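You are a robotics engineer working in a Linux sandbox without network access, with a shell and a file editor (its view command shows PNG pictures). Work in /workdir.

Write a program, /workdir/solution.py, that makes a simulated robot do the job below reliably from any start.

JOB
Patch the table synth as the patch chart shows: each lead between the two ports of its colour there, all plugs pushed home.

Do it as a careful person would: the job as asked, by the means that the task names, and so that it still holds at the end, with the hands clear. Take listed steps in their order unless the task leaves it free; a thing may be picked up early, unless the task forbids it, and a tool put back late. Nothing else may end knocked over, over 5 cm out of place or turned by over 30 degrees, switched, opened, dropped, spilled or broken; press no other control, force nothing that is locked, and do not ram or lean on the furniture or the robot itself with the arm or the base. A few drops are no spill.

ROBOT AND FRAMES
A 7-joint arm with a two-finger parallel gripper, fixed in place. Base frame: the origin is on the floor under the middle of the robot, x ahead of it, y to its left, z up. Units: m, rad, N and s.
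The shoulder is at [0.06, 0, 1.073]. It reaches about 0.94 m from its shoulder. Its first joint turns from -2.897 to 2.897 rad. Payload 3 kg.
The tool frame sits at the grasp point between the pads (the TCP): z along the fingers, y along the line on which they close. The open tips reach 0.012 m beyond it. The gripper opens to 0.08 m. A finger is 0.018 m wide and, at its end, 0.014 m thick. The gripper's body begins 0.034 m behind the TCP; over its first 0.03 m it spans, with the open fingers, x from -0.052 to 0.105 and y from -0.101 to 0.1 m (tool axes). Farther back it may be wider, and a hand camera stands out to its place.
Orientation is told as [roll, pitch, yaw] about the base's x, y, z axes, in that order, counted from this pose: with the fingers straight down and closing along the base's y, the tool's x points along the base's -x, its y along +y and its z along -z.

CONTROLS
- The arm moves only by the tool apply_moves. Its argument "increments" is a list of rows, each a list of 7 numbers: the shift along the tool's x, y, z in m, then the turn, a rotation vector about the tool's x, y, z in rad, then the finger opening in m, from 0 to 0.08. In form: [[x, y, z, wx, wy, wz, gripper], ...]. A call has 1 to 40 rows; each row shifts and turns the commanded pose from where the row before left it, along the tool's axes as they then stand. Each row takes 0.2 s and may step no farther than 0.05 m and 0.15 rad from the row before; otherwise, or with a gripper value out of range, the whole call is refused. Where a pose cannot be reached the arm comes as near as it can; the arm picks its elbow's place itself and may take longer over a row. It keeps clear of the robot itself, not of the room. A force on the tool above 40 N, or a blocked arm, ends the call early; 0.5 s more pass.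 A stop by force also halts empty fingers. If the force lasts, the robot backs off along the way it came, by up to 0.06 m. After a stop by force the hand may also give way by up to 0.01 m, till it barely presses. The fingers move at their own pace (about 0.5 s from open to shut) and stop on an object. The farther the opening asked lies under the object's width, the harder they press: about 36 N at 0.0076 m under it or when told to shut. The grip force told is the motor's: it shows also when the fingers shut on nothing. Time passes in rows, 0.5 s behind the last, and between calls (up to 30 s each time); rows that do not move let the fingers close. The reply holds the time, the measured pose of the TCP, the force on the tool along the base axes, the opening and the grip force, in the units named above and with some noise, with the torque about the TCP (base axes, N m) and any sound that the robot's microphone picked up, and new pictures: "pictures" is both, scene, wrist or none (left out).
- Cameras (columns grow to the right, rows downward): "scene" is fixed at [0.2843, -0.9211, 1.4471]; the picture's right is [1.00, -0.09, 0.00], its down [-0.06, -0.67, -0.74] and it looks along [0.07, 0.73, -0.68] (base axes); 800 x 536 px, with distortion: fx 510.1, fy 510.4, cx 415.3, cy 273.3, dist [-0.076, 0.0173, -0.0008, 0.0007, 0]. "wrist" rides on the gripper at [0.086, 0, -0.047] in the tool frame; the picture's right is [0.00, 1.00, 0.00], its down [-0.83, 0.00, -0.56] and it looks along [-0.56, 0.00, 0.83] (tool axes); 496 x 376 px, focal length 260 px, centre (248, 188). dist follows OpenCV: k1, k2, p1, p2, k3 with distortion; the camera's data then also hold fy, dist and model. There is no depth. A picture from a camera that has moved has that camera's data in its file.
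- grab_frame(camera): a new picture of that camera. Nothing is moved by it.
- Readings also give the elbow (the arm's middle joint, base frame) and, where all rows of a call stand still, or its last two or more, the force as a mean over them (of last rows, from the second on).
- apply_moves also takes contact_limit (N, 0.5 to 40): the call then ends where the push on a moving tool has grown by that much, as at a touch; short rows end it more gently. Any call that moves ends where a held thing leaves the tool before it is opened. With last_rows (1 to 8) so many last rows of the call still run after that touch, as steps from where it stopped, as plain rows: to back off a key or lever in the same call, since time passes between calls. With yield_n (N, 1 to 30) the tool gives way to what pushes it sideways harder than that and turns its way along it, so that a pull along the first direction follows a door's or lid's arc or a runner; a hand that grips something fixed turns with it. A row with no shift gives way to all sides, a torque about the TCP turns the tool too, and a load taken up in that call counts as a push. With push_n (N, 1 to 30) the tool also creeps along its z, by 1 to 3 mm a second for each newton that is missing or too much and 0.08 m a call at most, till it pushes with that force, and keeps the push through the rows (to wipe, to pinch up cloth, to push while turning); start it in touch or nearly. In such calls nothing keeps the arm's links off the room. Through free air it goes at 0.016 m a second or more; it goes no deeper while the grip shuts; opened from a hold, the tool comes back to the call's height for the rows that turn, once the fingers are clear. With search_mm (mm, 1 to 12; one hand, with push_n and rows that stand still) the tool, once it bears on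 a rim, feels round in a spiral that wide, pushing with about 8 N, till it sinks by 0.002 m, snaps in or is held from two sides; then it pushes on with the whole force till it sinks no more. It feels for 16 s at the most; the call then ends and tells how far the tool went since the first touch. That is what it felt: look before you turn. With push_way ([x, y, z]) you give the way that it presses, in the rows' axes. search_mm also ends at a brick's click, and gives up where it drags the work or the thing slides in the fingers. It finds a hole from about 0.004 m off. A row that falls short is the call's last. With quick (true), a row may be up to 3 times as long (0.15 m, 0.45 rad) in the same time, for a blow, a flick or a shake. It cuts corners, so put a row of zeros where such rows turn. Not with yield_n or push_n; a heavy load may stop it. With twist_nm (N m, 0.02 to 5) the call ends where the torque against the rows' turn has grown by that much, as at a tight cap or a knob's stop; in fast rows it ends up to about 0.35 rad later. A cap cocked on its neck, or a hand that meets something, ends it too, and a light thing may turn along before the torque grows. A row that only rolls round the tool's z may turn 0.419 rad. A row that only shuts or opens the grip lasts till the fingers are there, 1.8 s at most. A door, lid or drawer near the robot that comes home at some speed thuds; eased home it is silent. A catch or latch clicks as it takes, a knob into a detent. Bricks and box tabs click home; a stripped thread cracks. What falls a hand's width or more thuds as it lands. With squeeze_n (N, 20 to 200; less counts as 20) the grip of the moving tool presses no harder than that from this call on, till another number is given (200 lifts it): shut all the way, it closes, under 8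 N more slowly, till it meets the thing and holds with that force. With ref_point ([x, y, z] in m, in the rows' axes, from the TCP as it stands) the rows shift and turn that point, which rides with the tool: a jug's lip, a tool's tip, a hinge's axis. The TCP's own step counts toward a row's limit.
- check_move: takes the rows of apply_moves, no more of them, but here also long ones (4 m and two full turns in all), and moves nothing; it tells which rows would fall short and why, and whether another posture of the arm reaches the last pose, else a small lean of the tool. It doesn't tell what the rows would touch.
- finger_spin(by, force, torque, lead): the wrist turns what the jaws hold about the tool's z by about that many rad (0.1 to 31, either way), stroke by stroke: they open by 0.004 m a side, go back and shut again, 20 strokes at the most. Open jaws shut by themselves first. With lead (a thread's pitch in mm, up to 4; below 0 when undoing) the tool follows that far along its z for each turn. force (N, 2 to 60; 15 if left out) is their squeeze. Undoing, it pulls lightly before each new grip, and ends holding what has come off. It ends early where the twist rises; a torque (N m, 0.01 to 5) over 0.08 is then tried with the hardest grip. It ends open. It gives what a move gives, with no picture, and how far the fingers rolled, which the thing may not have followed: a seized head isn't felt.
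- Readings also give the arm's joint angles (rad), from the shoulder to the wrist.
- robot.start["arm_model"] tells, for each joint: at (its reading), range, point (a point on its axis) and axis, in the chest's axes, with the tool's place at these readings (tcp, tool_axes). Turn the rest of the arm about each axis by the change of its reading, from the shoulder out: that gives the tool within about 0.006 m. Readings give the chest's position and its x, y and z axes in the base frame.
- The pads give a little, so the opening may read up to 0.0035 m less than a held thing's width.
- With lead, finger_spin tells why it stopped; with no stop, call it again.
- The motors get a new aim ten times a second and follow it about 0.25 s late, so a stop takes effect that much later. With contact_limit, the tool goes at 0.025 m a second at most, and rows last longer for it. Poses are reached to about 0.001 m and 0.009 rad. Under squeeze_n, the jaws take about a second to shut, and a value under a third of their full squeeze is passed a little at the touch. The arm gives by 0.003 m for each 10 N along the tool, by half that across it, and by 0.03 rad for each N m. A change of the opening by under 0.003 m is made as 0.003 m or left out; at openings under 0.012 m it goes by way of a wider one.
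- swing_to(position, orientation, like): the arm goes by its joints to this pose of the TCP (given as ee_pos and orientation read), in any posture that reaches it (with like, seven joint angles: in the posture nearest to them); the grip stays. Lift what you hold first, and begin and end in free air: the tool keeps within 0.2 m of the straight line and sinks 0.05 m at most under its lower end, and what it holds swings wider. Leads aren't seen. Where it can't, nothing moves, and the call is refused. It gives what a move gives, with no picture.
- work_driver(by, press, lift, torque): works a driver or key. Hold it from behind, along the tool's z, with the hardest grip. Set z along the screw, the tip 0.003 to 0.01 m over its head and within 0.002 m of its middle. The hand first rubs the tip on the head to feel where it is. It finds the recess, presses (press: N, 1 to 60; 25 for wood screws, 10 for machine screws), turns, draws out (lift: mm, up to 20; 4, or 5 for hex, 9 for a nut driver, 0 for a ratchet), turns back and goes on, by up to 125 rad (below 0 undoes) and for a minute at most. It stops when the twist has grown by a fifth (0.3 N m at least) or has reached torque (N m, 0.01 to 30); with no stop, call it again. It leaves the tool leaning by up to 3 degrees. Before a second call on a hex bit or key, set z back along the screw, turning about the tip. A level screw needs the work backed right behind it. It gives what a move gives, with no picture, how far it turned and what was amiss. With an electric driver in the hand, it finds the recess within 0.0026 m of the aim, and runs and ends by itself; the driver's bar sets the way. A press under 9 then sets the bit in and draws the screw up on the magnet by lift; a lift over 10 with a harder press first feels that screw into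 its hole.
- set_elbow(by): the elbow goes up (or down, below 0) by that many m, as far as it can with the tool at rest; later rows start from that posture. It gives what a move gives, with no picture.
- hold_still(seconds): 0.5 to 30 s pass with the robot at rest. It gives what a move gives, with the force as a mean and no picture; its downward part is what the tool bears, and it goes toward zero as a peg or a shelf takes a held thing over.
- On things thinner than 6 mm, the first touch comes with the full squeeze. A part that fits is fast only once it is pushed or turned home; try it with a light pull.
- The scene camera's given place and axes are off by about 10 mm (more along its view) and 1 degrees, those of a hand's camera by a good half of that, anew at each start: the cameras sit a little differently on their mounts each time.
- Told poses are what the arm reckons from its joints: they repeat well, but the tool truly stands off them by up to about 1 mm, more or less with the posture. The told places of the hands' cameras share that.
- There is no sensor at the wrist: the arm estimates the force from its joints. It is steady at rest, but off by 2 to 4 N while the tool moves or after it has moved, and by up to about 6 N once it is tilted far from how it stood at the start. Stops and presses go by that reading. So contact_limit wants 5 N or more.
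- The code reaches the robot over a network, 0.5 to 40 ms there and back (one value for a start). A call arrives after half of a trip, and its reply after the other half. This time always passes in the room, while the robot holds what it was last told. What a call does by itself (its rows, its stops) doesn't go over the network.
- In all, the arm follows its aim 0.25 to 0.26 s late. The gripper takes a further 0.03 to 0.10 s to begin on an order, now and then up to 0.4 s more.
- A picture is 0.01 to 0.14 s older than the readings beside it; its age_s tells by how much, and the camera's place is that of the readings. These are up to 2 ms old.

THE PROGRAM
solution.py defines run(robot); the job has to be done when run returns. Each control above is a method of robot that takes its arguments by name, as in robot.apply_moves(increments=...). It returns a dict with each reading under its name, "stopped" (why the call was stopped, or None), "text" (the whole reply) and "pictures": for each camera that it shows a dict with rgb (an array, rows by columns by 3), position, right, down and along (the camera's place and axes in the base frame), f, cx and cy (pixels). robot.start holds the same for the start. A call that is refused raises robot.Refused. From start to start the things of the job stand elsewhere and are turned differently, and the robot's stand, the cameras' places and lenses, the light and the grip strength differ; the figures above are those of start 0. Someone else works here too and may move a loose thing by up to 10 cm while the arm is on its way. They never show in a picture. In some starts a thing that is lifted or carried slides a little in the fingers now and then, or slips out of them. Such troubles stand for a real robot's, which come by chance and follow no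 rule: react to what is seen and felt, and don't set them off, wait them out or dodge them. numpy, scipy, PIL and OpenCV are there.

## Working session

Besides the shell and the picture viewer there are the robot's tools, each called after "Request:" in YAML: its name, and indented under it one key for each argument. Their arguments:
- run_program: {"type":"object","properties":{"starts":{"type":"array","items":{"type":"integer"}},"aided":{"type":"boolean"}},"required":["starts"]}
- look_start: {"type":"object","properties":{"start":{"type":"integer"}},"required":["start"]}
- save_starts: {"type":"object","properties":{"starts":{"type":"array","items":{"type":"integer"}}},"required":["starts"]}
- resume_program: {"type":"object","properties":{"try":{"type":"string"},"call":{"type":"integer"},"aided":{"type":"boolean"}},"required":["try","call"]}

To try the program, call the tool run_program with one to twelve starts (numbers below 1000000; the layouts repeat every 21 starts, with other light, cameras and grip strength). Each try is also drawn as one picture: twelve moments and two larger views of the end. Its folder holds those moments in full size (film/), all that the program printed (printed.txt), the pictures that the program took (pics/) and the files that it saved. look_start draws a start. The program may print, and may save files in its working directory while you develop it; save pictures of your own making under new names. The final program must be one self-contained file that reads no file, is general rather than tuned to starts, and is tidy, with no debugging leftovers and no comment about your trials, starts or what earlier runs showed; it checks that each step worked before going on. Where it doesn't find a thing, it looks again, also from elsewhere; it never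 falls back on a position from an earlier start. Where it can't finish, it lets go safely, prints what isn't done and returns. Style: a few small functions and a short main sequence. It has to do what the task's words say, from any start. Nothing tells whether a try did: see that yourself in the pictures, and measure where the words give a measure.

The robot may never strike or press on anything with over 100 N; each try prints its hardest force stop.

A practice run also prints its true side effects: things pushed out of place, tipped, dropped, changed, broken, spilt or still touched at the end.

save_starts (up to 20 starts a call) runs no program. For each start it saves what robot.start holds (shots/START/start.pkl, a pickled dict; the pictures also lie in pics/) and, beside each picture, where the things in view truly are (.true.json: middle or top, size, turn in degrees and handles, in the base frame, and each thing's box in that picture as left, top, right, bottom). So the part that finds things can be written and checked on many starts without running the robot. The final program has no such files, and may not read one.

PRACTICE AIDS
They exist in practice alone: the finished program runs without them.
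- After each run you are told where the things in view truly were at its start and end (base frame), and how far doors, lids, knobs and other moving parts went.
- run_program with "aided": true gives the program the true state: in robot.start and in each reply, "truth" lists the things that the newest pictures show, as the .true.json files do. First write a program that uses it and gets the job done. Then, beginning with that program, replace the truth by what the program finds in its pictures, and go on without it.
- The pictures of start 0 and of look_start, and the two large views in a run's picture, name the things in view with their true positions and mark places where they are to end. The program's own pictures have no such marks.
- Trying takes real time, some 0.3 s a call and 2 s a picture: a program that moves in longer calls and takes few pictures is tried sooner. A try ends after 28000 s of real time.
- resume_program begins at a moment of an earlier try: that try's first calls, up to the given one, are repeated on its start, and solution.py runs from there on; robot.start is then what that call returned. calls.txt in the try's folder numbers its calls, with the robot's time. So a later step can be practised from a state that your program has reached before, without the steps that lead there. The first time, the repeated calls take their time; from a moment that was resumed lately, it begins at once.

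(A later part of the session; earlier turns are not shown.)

View /workdir/v/all0.png

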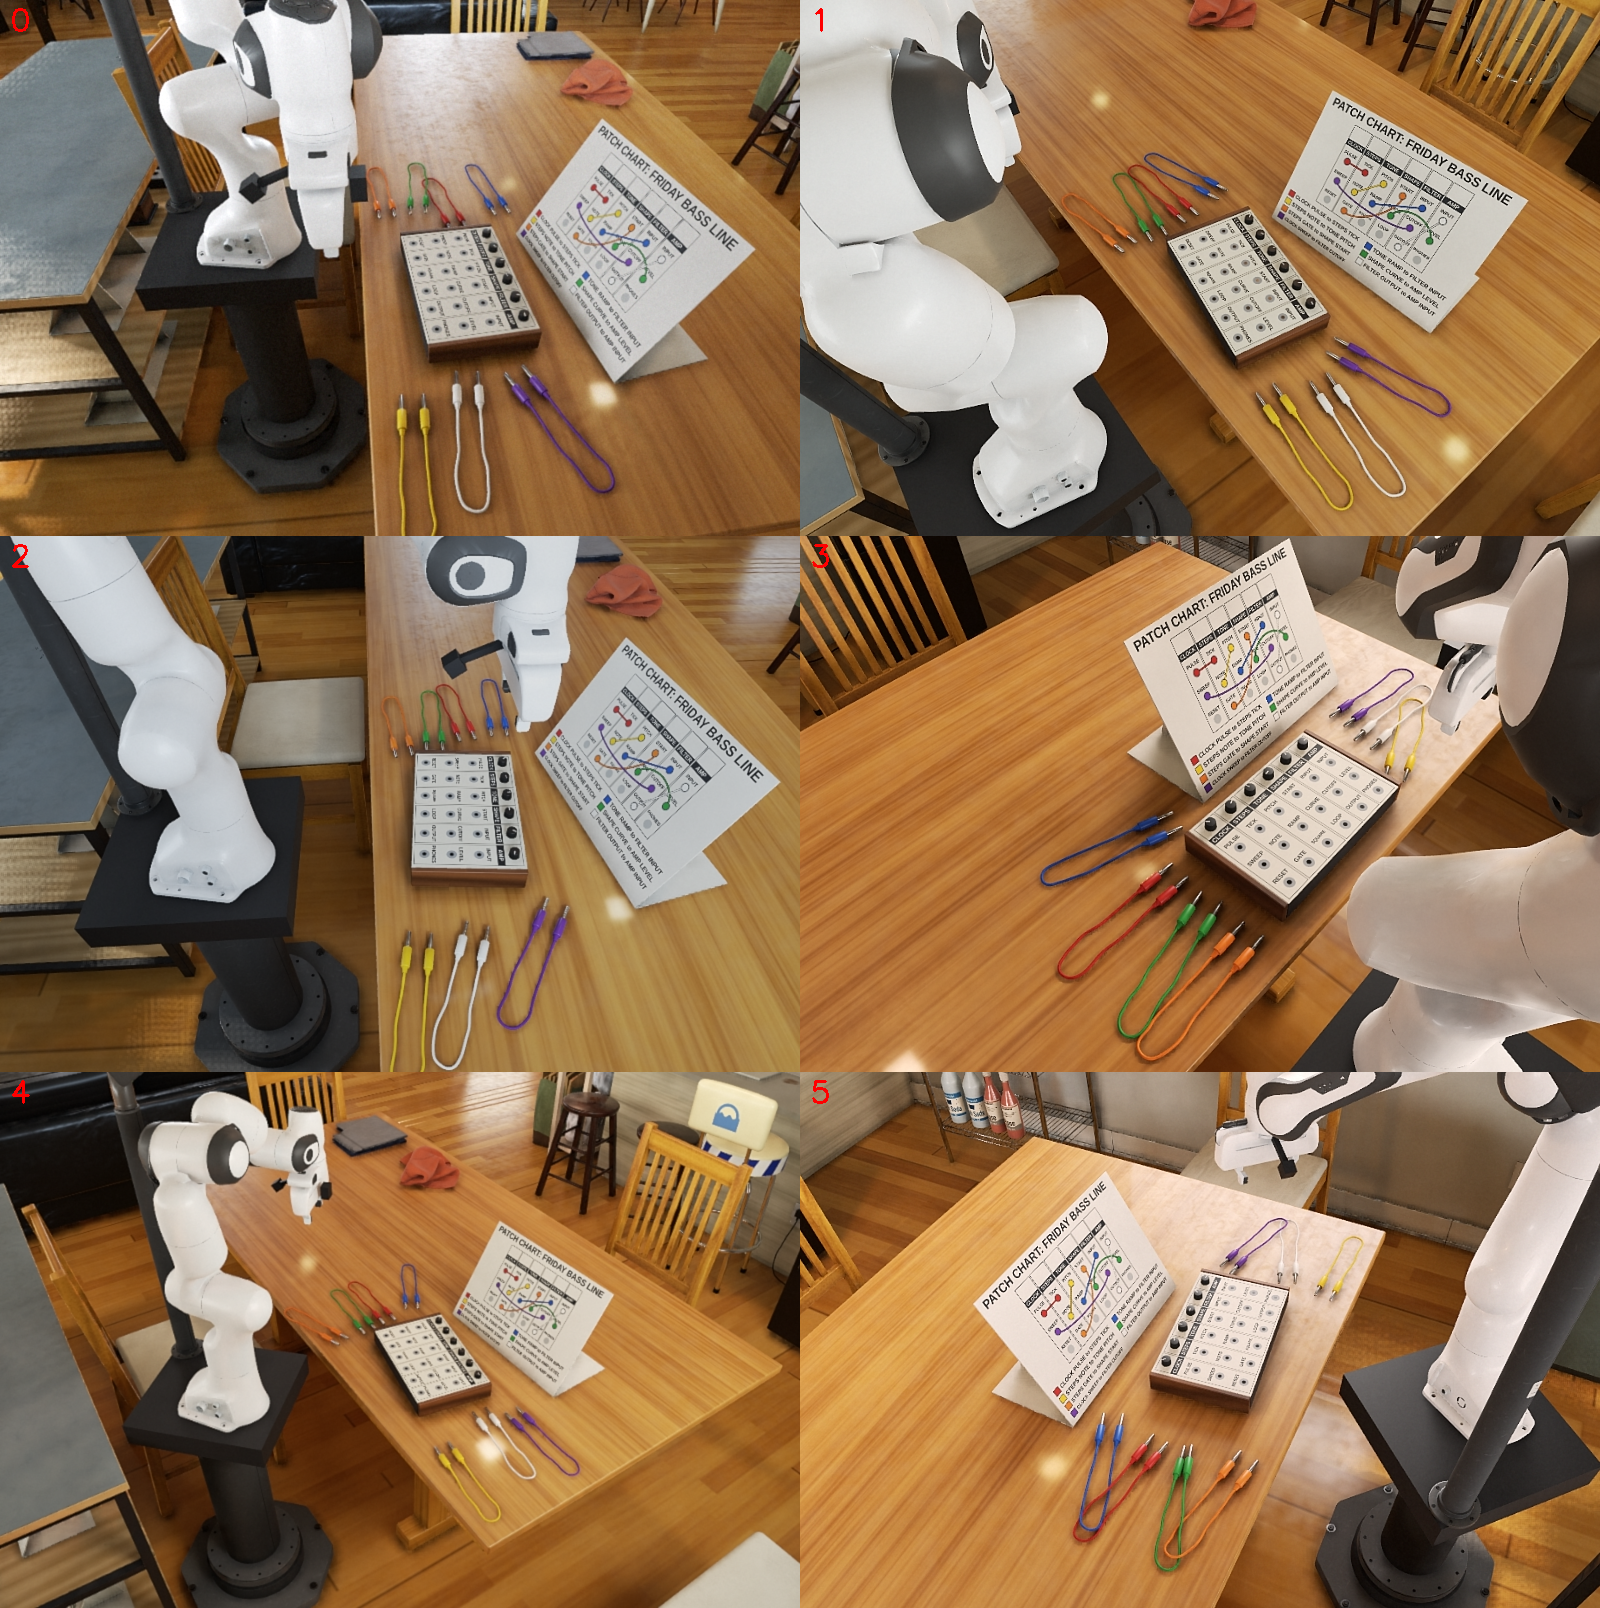

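View /workdir/v/all1.png

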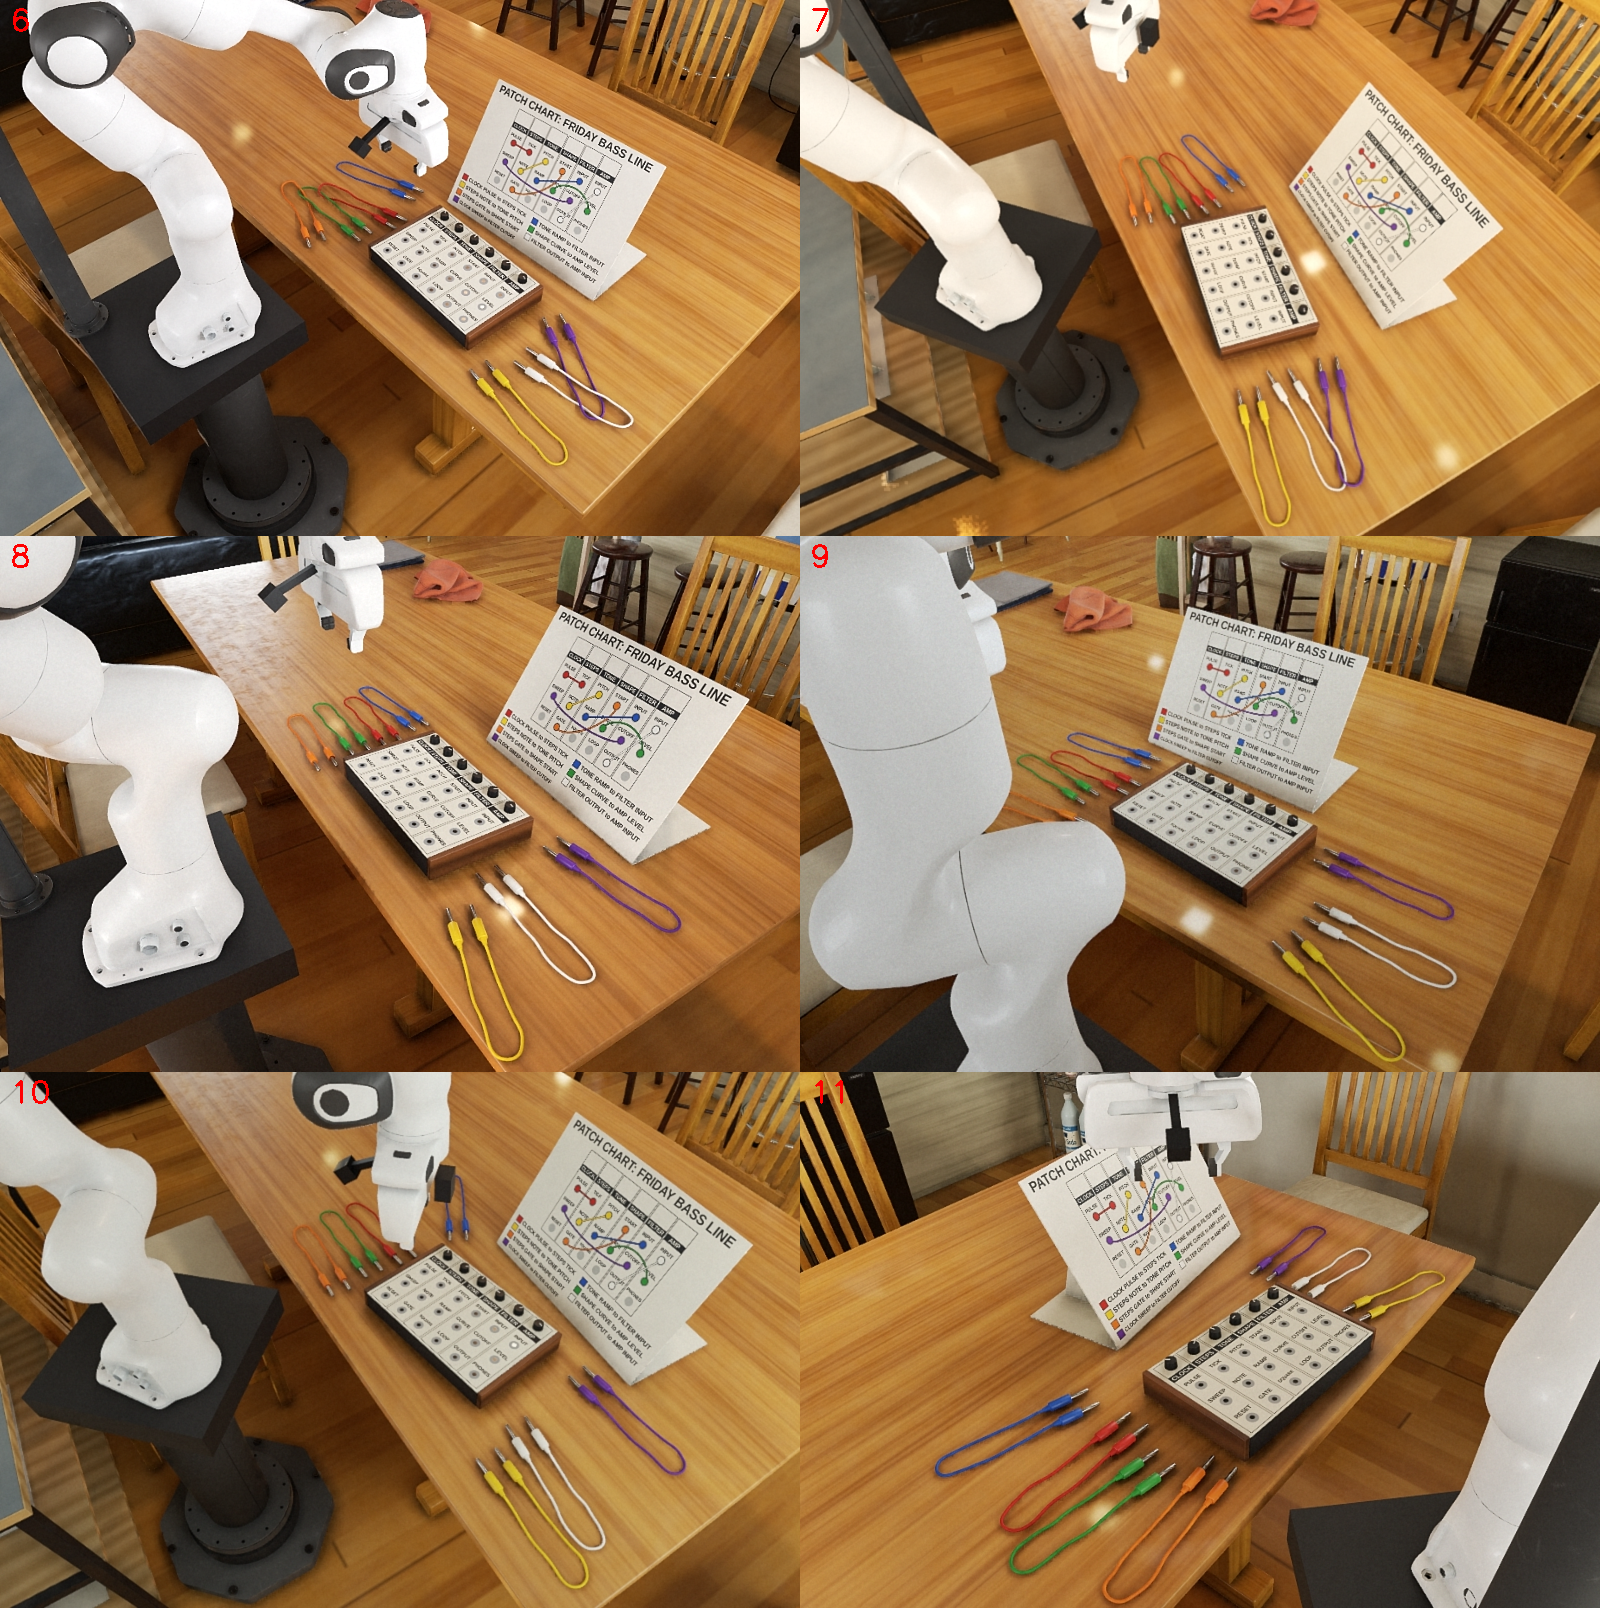

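View /workdir/v/all2.png

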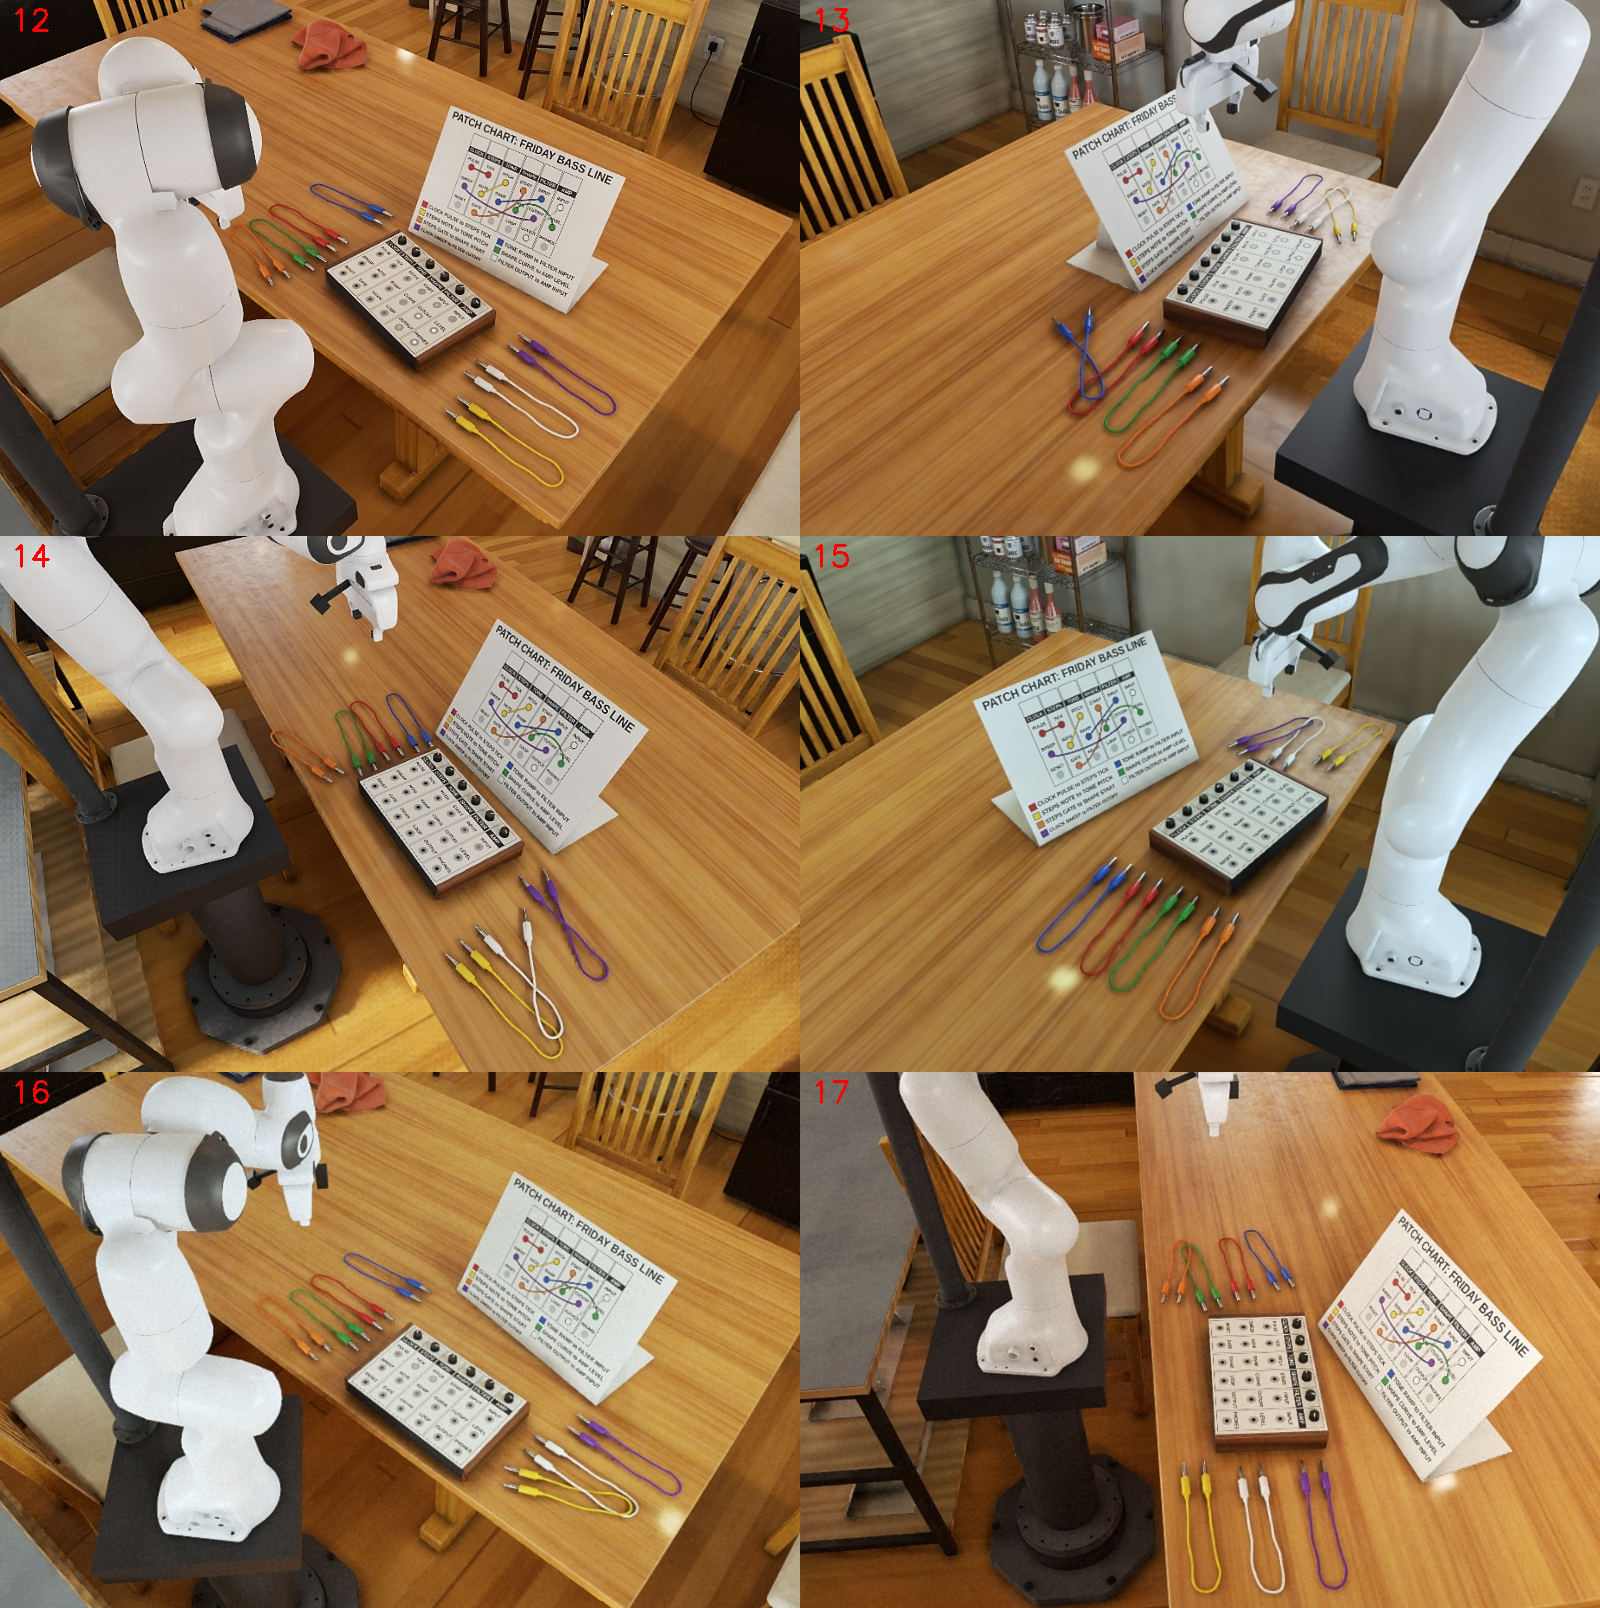

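View /workdir/v/all3.png

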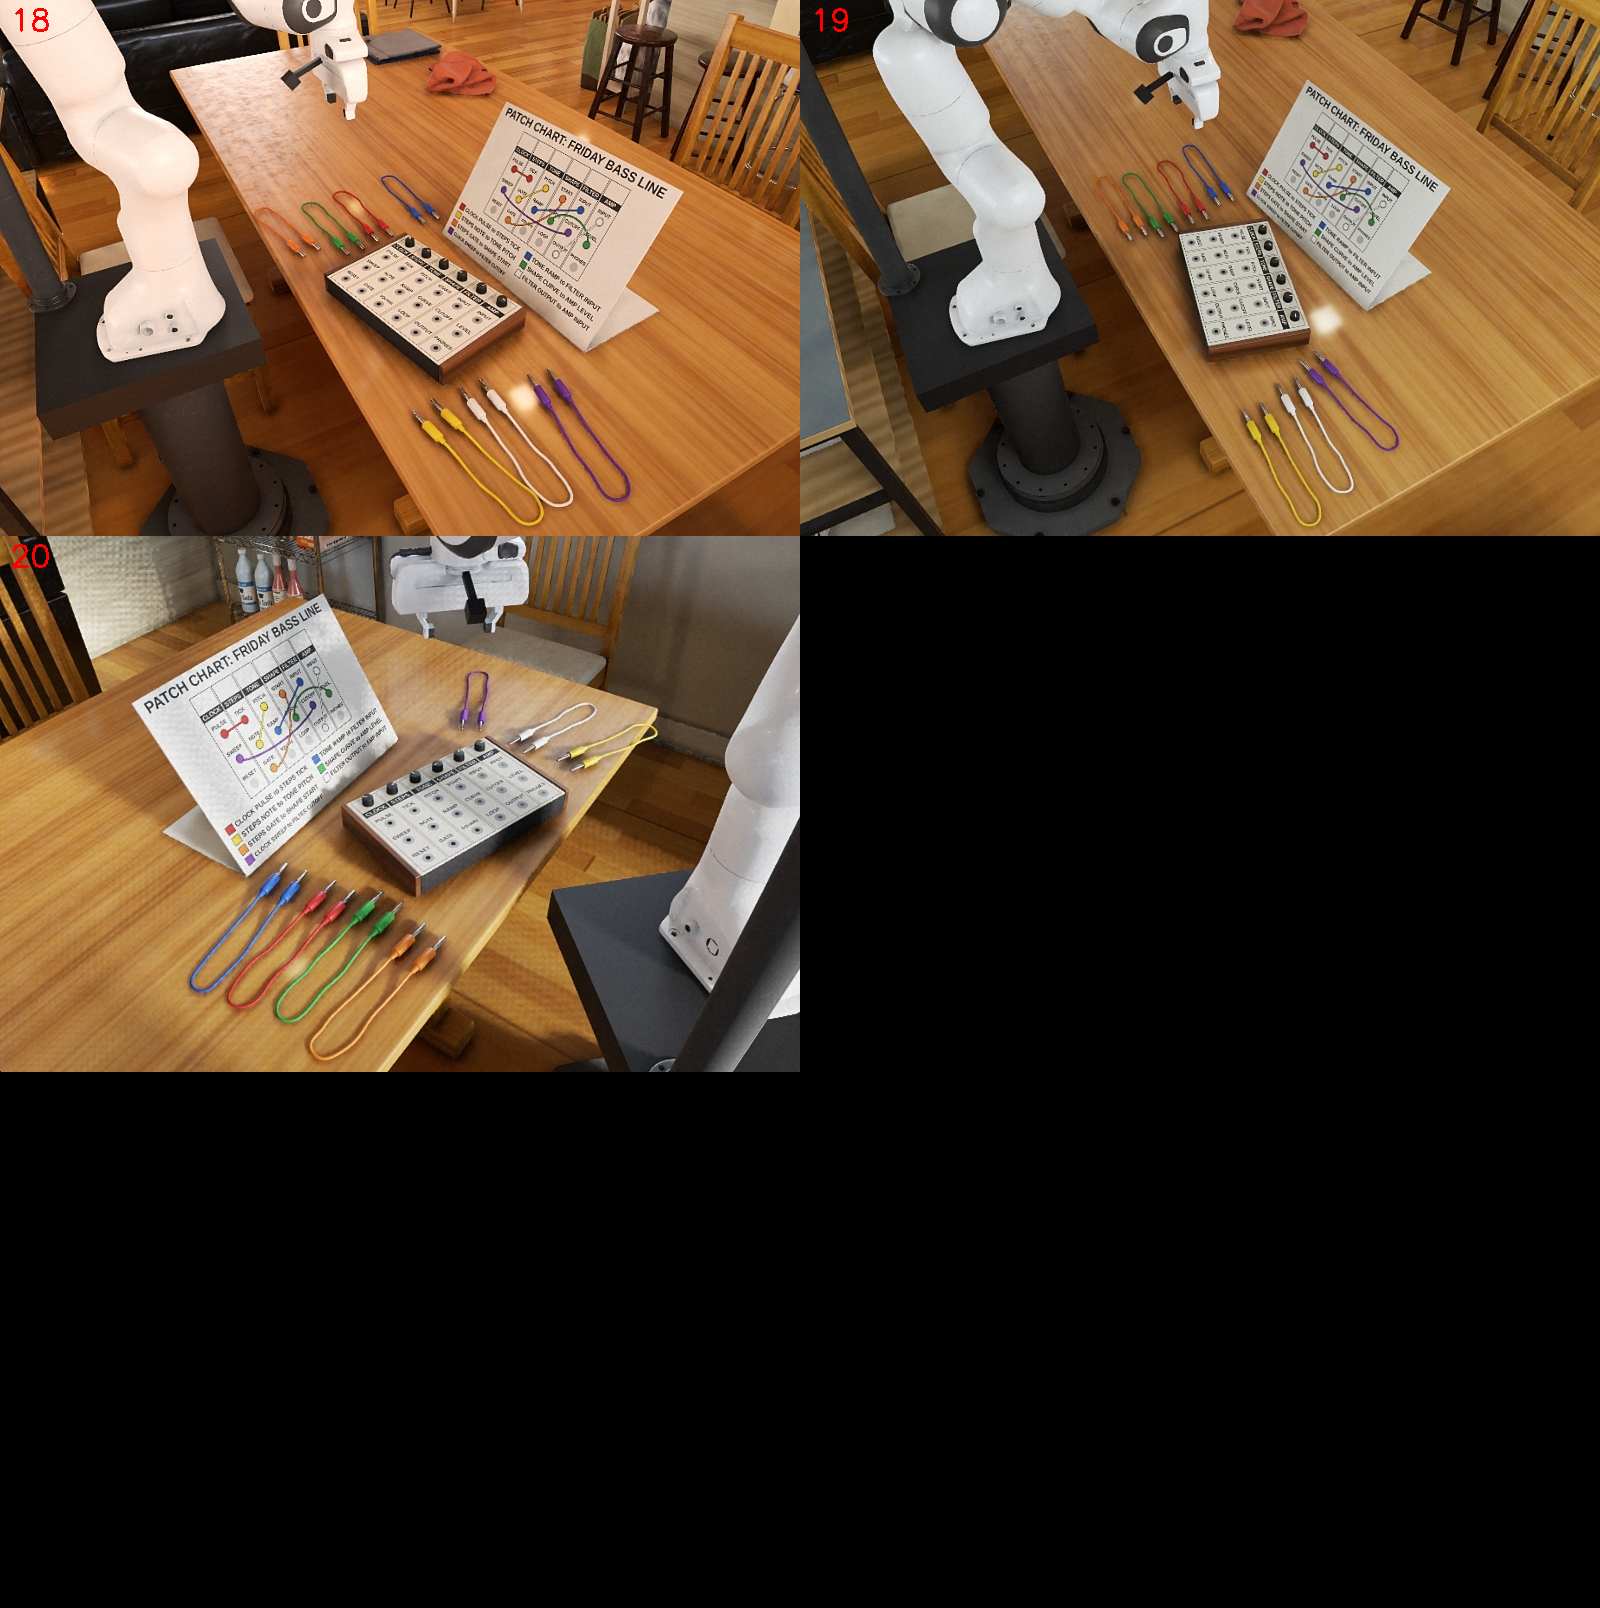

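```bash
cd /workdir; mkdir -p dev; cat > dev/base.py <<'EOF'
import numpy as np, cv2, pickle, time
from scipy.spatial.transform import Rotation as Rot
np.set_printoptions(precision=4, suppress=True, linewidth=150)
R0 = np.diag([-1., 1., -1.])
def rz(a): return Rot.from_rotvec([0,0,a]).as_matrix()
def ry(a): return Rot.from_rotvec([0,a,0]).as_matrix()
def hand(yaw, tilt=0.):
    """yaw 0: camera on the robot's side. tilt>0: camera side up."""
    return rz(yaw) @ ry(tilt) @ R0
class Arm:
    def __init__(s, robot):
        s.r = robot; s.n = 0; s.log=[]
        s.take(robot.start); s.g = float(robot.start['gripper_width'])
    def take(s, o):
        s.o = o
        s.p = np.array(o['ee_pos']); s.R = Rot.from_euler('xyz', o['orientation']).as_matrix() @ R0
        return o
    def rows(s, p, R, g, step=0.03, turn=0.12, p0=None, R0_=None):
        p0 = s.p if p0 is None else p0; Ra = s.R if R0_ is None else R0_
        w = Rot.from_matrix(Ra.T @ R).as_rotvec(); d = np.asarray(p) - p0
        n = max(1, int(np.ceil(max(np.linalg.norm(d)/step, np.linalg.norm(w)/turn))))
        return [[*((Ra @ Rot.from_rotvec(w*i/n).as_matrix()).T @ d/n), *(w/n), g] for i in range(n)]
    def go(s, p=None, R=None, g=None, step=0.03, turn=0.12, still=1, **kw):
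        p = s.p if p is None else p; R = s.R if R is None else R
        if g is not None: s.g = g
        rows = s.rows(p, R, s.g, step, turn) + [[0]*6+[s.g]]*still
        for i in range(0, len(rows), 40):
            o = s.take(s.r.apply_moves(increments=[[float(v) for v in r] for r in rows[i:i+40]], **kw))
            if o['stopped']: print('STOP', o['stopped']); break
        return o
    def snap(s, cam, name):
        o = s.r.grab_frame(camera=cam)
        pic = o['pictures'][cam]
        d = dict(pic); d['p']=s.p; d['R']=s.R; d['truth']=o.get('truth'); d['g']=s.o['gripper_width']
        pickle.dump(d, open(f'{name}.pkl','wb'))
        return pic
    def say(s, tag=''):
        o = s.o
        print(tag, 't', o['clock'], 'p', s.p, 'rpy', o['orientation'], 'F', o['force'], 'M', o['moment'], 'g', o['gripper_width'], o['grasp_force'], 'q', o['joint angles'])
EOF
cat > dev/e1.py <<'EOF'
def run(robot):
    a = Arm(robot)
    t=time.time()
    a.go([0.42,-0.19,1.05], hand(0, 0.5)); a.say(); print(a.o['text']); print(a.o.keys()); a.snap('wrist','top0')
    a.go([0.48,-0.19,0.90], hand(0, 0.5)); a.say(); a.snap('wrist','top1')
    a.go([0.48,-0.12,0.86], hand(0, 0.5)); a.say(); a.snap('wrist','top2')
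    a.go([0.48,-0.26,0.86], hand(0, 0.5)); a.say(); a.snap('wrist','top3')
    a.go([0.42,-0.19,0.95], hand(0, 0.)); a.say(); a.snap('wrist','top4')
    a.go([0.55,-0.19,0.95], hand(0, -0.4)); a.say(); a.snap('wrist','chart')
    a.go([0.42,-0.45,0.95], hand(0, 0.5)); a.say(); a.snap('wrist','right0')
    a.go([0.38,-0.46,0.79], hand(0, 0.5)); a.say(); a.snap('wrist','right1')
    a.go([0.38,-0.46,0.95], hand(0, 0.));
    a.go([0.30,-0.58,1.05], hand(0, 0.), g=0.014, still=4); a.say(); a.snap('scene','hand0');a.snap('wrist','hand0w')
    a.go([0.30,-0.58,1.05], hand(-1.57, 0.)); a.say(); a.snap('scene','hand1')
    a.go([0.30,-0.58,1.10], hand(0, 0.)); 
    a.go([0.30,-0.62,1.20], Rot.from_rotvec([-0.75,0,0]).as_matrix()@hand(0, 0.)); a.say(); a.snap('scene','hand2')
    print(time.time()-t)
EOF
cat dev/base.py dev/e1.py > solution.py
```

```text
(no output)
```

Request:
run_program:
  starts: [0]
  aided: true

```text
start 0: the program ran to its end; ended at 30 s after 25 calls; force stops 0; side effects: none; picture: runs/004_start0/film.png
truly, at the start (base frame, m): red lead middle [0.458, 0.152, 0.733]; red plug middle [0.461, 0.03, 0.737], turned 19.0 degrees; red plug middle [0.497, 0.036, 0.737], turned 24.0 degrees; yellow lead middle [0.321, -0.586, 0.733]; yellow plug middle [0.312, -0.464, 0.737], turned 168.0 degrees; yellow plug middle [0.348, -0.466, 0.737], turned 45.0 degrees; orange lead middle [0.313, 0.221, 0.733]; orange plug middle [0.305, 0.098, 0.737], turned 174.0 degrees; orange plug middle [0.341, 0.101, 0.737], turned 150.0 degrees; purple lead middle [0.566, -0.544, 0.733]; purple plug middle [0.506, -0.437, 0.737], turned -167.0 degrees; purple plug middle [0.539, -0.424, 0.737], turned 70.0 degrees; blue lead middle [0.575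, 0.206, 0.733]; blue plug middle [0.575, 0.083, 0.737], turned 25.0 degrees; blue plug middle [0.61, 0.088, 0.737], turned 175.0 degrees; green lead middle [0.414, 0.228, 0.735]
truly, at the end (base frame, m): red lead middle [0.458, 0.152, 0.733]; red plug middle [0.461, 0.03, 0.737], turned 19.0 degrees; red plug middle [0.497, 0.036, 0.737], turned 24.0 degrees; yellow lead middle [0.321, -0.586, 0.733]; yellow plug middle [0.312, -0.464, 0.737], turned 168.0 degrees; yellow plug middle [0.348, -0.466, 0.737], turned 45.0 degrees; purple lead middle [0.566, -0.544, 0.733]; purple plug middle [0.506, -0.437, 0.737], turned -167.0 degrees; purple plug middle [0.539, -0.424, 0.737], turned 70.0 degrees; blue lead middle [0.575, 0.206, 0.733]; blue plug middle [0.575, 0.083, 0.737], turned 25.0 degrees; blue plug middle [0.61, 0.088, 0.737], turned 175.0 degrees; green plug middle [0.422, 0.108, 0.737], turned 177.0 degrees; white lead middle [0.408, -0.549, 0.733]; white plug middle [0.406, -0.427, 0.737], turned 1.0 degrees; white plug middle [0.442, -0.431, 0.737], turned 160.0 degrees
, 0.499, -0.003] F [1.0, 0.6, 0.4] M [-0.35, 0.18, -0.11] g 0.08 0.1 q [-0.878, -0.129, 0.468, 2.222, -0.143, 1.494, -0.379]
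clock: 2.5
ee_pos: [0.4199, -0.1903, 1.0501]
orientation: [-0.003, 0.499, -0.003]
force: [1.0, 0.6, 0.4]
moment: [-0.35, 0.18, -0.11]
gripper_width: 0.08
grasp_force: 0.1
joint angles: [-0.878, -0.129, 0.468, 2.222, -0.143, 1.494, -0.379]
elbow: [0.109, -0.0013, 1.3959]
joints allow a turn about the tool's z of: [2.443, -3.142]
chest position: [-0.0, -0.0, 1.0728]
chest axes: [[1.0, 0.0, 0.0], [0.0, 1.0, 0.0], [0.0, 0.0, 1.0]]
dict_keys(['stopped', 'text', 'clock', 'ee_pos', 'orientation', 'force', 'moment', 'gripper_width', 'grasp_force', 'joint angles', 'elbow', "joints allow a turn about the tool's z of", 'chest position', 'chest axes', 'truth', 'pictures'])
 t 4.5 p [ 0.4794 -0.1897  0.8994] rpy [-0.004, 0.503, 0.003] F [1.5, 0.2, 0.4] M [-0.29, 0.1, 0.03] g 0.08 0.0 q [-0.859, 0.297, 0.513, 2.161, -0.323, 1.227, -0.145]
 t 5.8 p [ 0.481  -0.1196  0.8606] rpy [0.004, 0.501, -0.002] F [1.7, 0.2, 0.2] M [-0.29, -0.02, -0.1] g 0.08 0.2 q [-0.773, 0.34, 0.541, 2.234, -0.3, 1.134, -0.012]
 t 7.6 p [ 0.4801 -0.2609  0.8592] rpy [0.004, 0.501, -0.002] F [0.6, 1.2, 1.2] M [-0.24, 0.13, -0.04] g 0.08 0.0 q [-0.892, 0.447, 0.428, 2.053, -0.422, 1.187, -0.194]
 t 9.4 p [ 0.4189 -0.1894  0.9504] rpy [-0.002, -0.01, 0.005] F [0.2, 1.1, 0.8] M [-0.38, 0.0, -0.13] g 0.08 0.0 q [-0.935, -0.26, 0.469, 2.679, 0.188, 0.695, -0.63]
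 t 11.1 p [ 0.5498 -0.1903  0.949 ] rpy [-0.002, -0.393, 0.0] F [0.1, 1.3, -0.9] M [-0.14, 0.07, -0.03] g 0.08 0.0 q [-0.815, 0.028, 0.469, 2.515, 0.476, 0.257, -0.789]
 t 13.8 p [ 0.4197 -0.4501  0.9497] rpy [0.002, 0.497, -0.003] F [1.4, 1.2, -0.8] M [-0.2, 0.1, -0.06] g 0.08 0.0 q [-0.951, 0.428, 0.185, 1.782, -0.424, 1.34, -0.581]
 t 15.8 p [ 0.3797 -0.4601  0.7904] rpy [0.002, 0.501, 0.005] F [1.5, 0.5, -0.3] M [-0.33, 0.03, -0.19] g 0.08 0.0 q [-0.983, 0.654, 0.127, 1.876, -0.536, 1.03, -0.497]
 t 20.3 p [ 0.2994 -0.5799  1.0489] rpy [-0.002, -0.005, 0.0] F [0.0, 1.0, 0.3] M [-0.37, -0.06, -0.07] g 0.0141 0.0 q [-1.333, 0.258, 0.168, 1.792, -0.044, 1.093, -1.15]
 t 23.9 p [ 0.299  -0.5797  1.0503] rpy [0.0, 0.004, -1.574] F [0.3, 1.3, -1.3] M [-0.34, 0.12, -0.1] g 0.0141 0.0 q [-1.215, 0.257, 0.038, 1.784, -0.009, 1.103, 0.4]
 t 29.6 p [ 0.3004 -0.6201  1.1998] rpy [-0.749, 0.003, 0.004] F [0.0, -0.4, -0.4] M [-0.2, -0.05, -0.29] g 0.0141 0.1 q [-1.326, 0.005, 0.145, 1.979, -0.557, 0.515, -0.785]
28.501267910003662
```

```bash
cd /workdir; ls runs/004_start0 runs/004_start0/pics | head -60; cat runs/004_start0/calls.txt | head; cat > dev/mont.py <<'EOF'
import sys, pickle, numpy as np, cv2
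def load(f):
    if f.endswith('.pkl'): return pickle.load(open(f,'rb'))['rgb'][:,:,::-1].copy()
    return cv2.imread(f)
out, cols, sc = sys.argv[1], int(sys.argv[2]), float(sys.argv[3])
ims=[]
for f in sys.argv[4:]:
    crop=None
    if ':' in f: f,c=f.split(':'); crop=[int(v) for v in c.split(',')]
    im=load(f)
    if crop: im=im[crop[1]:crop[3],crop[0]:crop[2]]
    im=cv2.resize(im,None,fx=sc,fy=sc,interpolation=cv2.INTER_CUBIC if sc>1 else cv2.INTER_AREA)
    cv2.putText(im,f.split('/')[-1][:-4],(5,15),0,0.5,(255,0,255),1); ims.append(im)
h=max(i.shape[0] for i in ims); w=max(i.shape[1] for i in ims)
ims=[cv2.copyMakeBorder(i,0,h-i.shape[0],0,w-i.shape[1],0) for i in ims]
while len(ims)%cols: ims.append(np.zeros_like(ims[0]))
cv2.imwrite(out,np.vstack([np.hstack(ims[i:i+cols]) for i in range(0,len(ims),cols)]))
EOF
R=runs/004_start0; python3 dev/mont.py v/a.png 3 1.2 $R/top0.pkl $R/top1.pkl $R/top2.pkl $R/top3.pkl $R/top4.pkl $R/chart.pkl $R/right0.pkl $R/right1.pkl $R/hand0w.pkl; python3 dev/mont.py v/b.png 3 0.8 $R/hand0.pkl $R/hand1.pkl $R/hand2.pkl
```

```text
runs/004_start0:
calls.txt
chart.pkl
film
film.png
hand0.pkl
hand0w.pkl
hand1.pkl
hand2.pkl
pics
printed.txt
right0.pkl
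right1.pkl
solution.py
top0.pkl
top1.pkl
top2.pkl
top3.pkl
top4.pkl

runs/004_start0/pics:
000_scene.json
000_scene.png
000_wrist.json
000_wrist.png
002_wrist.json
002_wrist.png
004_wrist.json
004_wrist.png
007_wrist.json
007_wrist.png
009_wrist.json
009_wrist.png
011_wrist.json
011_wrist.png
014_wrist.json
014_wrist.png
016_wrist.json
016_wrist.png
018_wrist.json
018_wrist.png
022_scene.json
022_scene.png
023_wrist.json
023_wrist.png
025_scene.json
025_scene.png
029_scene.json
029_scene.png
1 2.5 s apply_moves
2 2.6 s grab_frame
3 4.5 s apply_moves
4 4.5 s grab_frame
5 5.8 s apply_moves
6 5.9 s grab_frame
7 7.6 s apply_moves
8 7.6 s grab_frame
9 9.4 s apply_moves
10 9.4 s grab_frame
```

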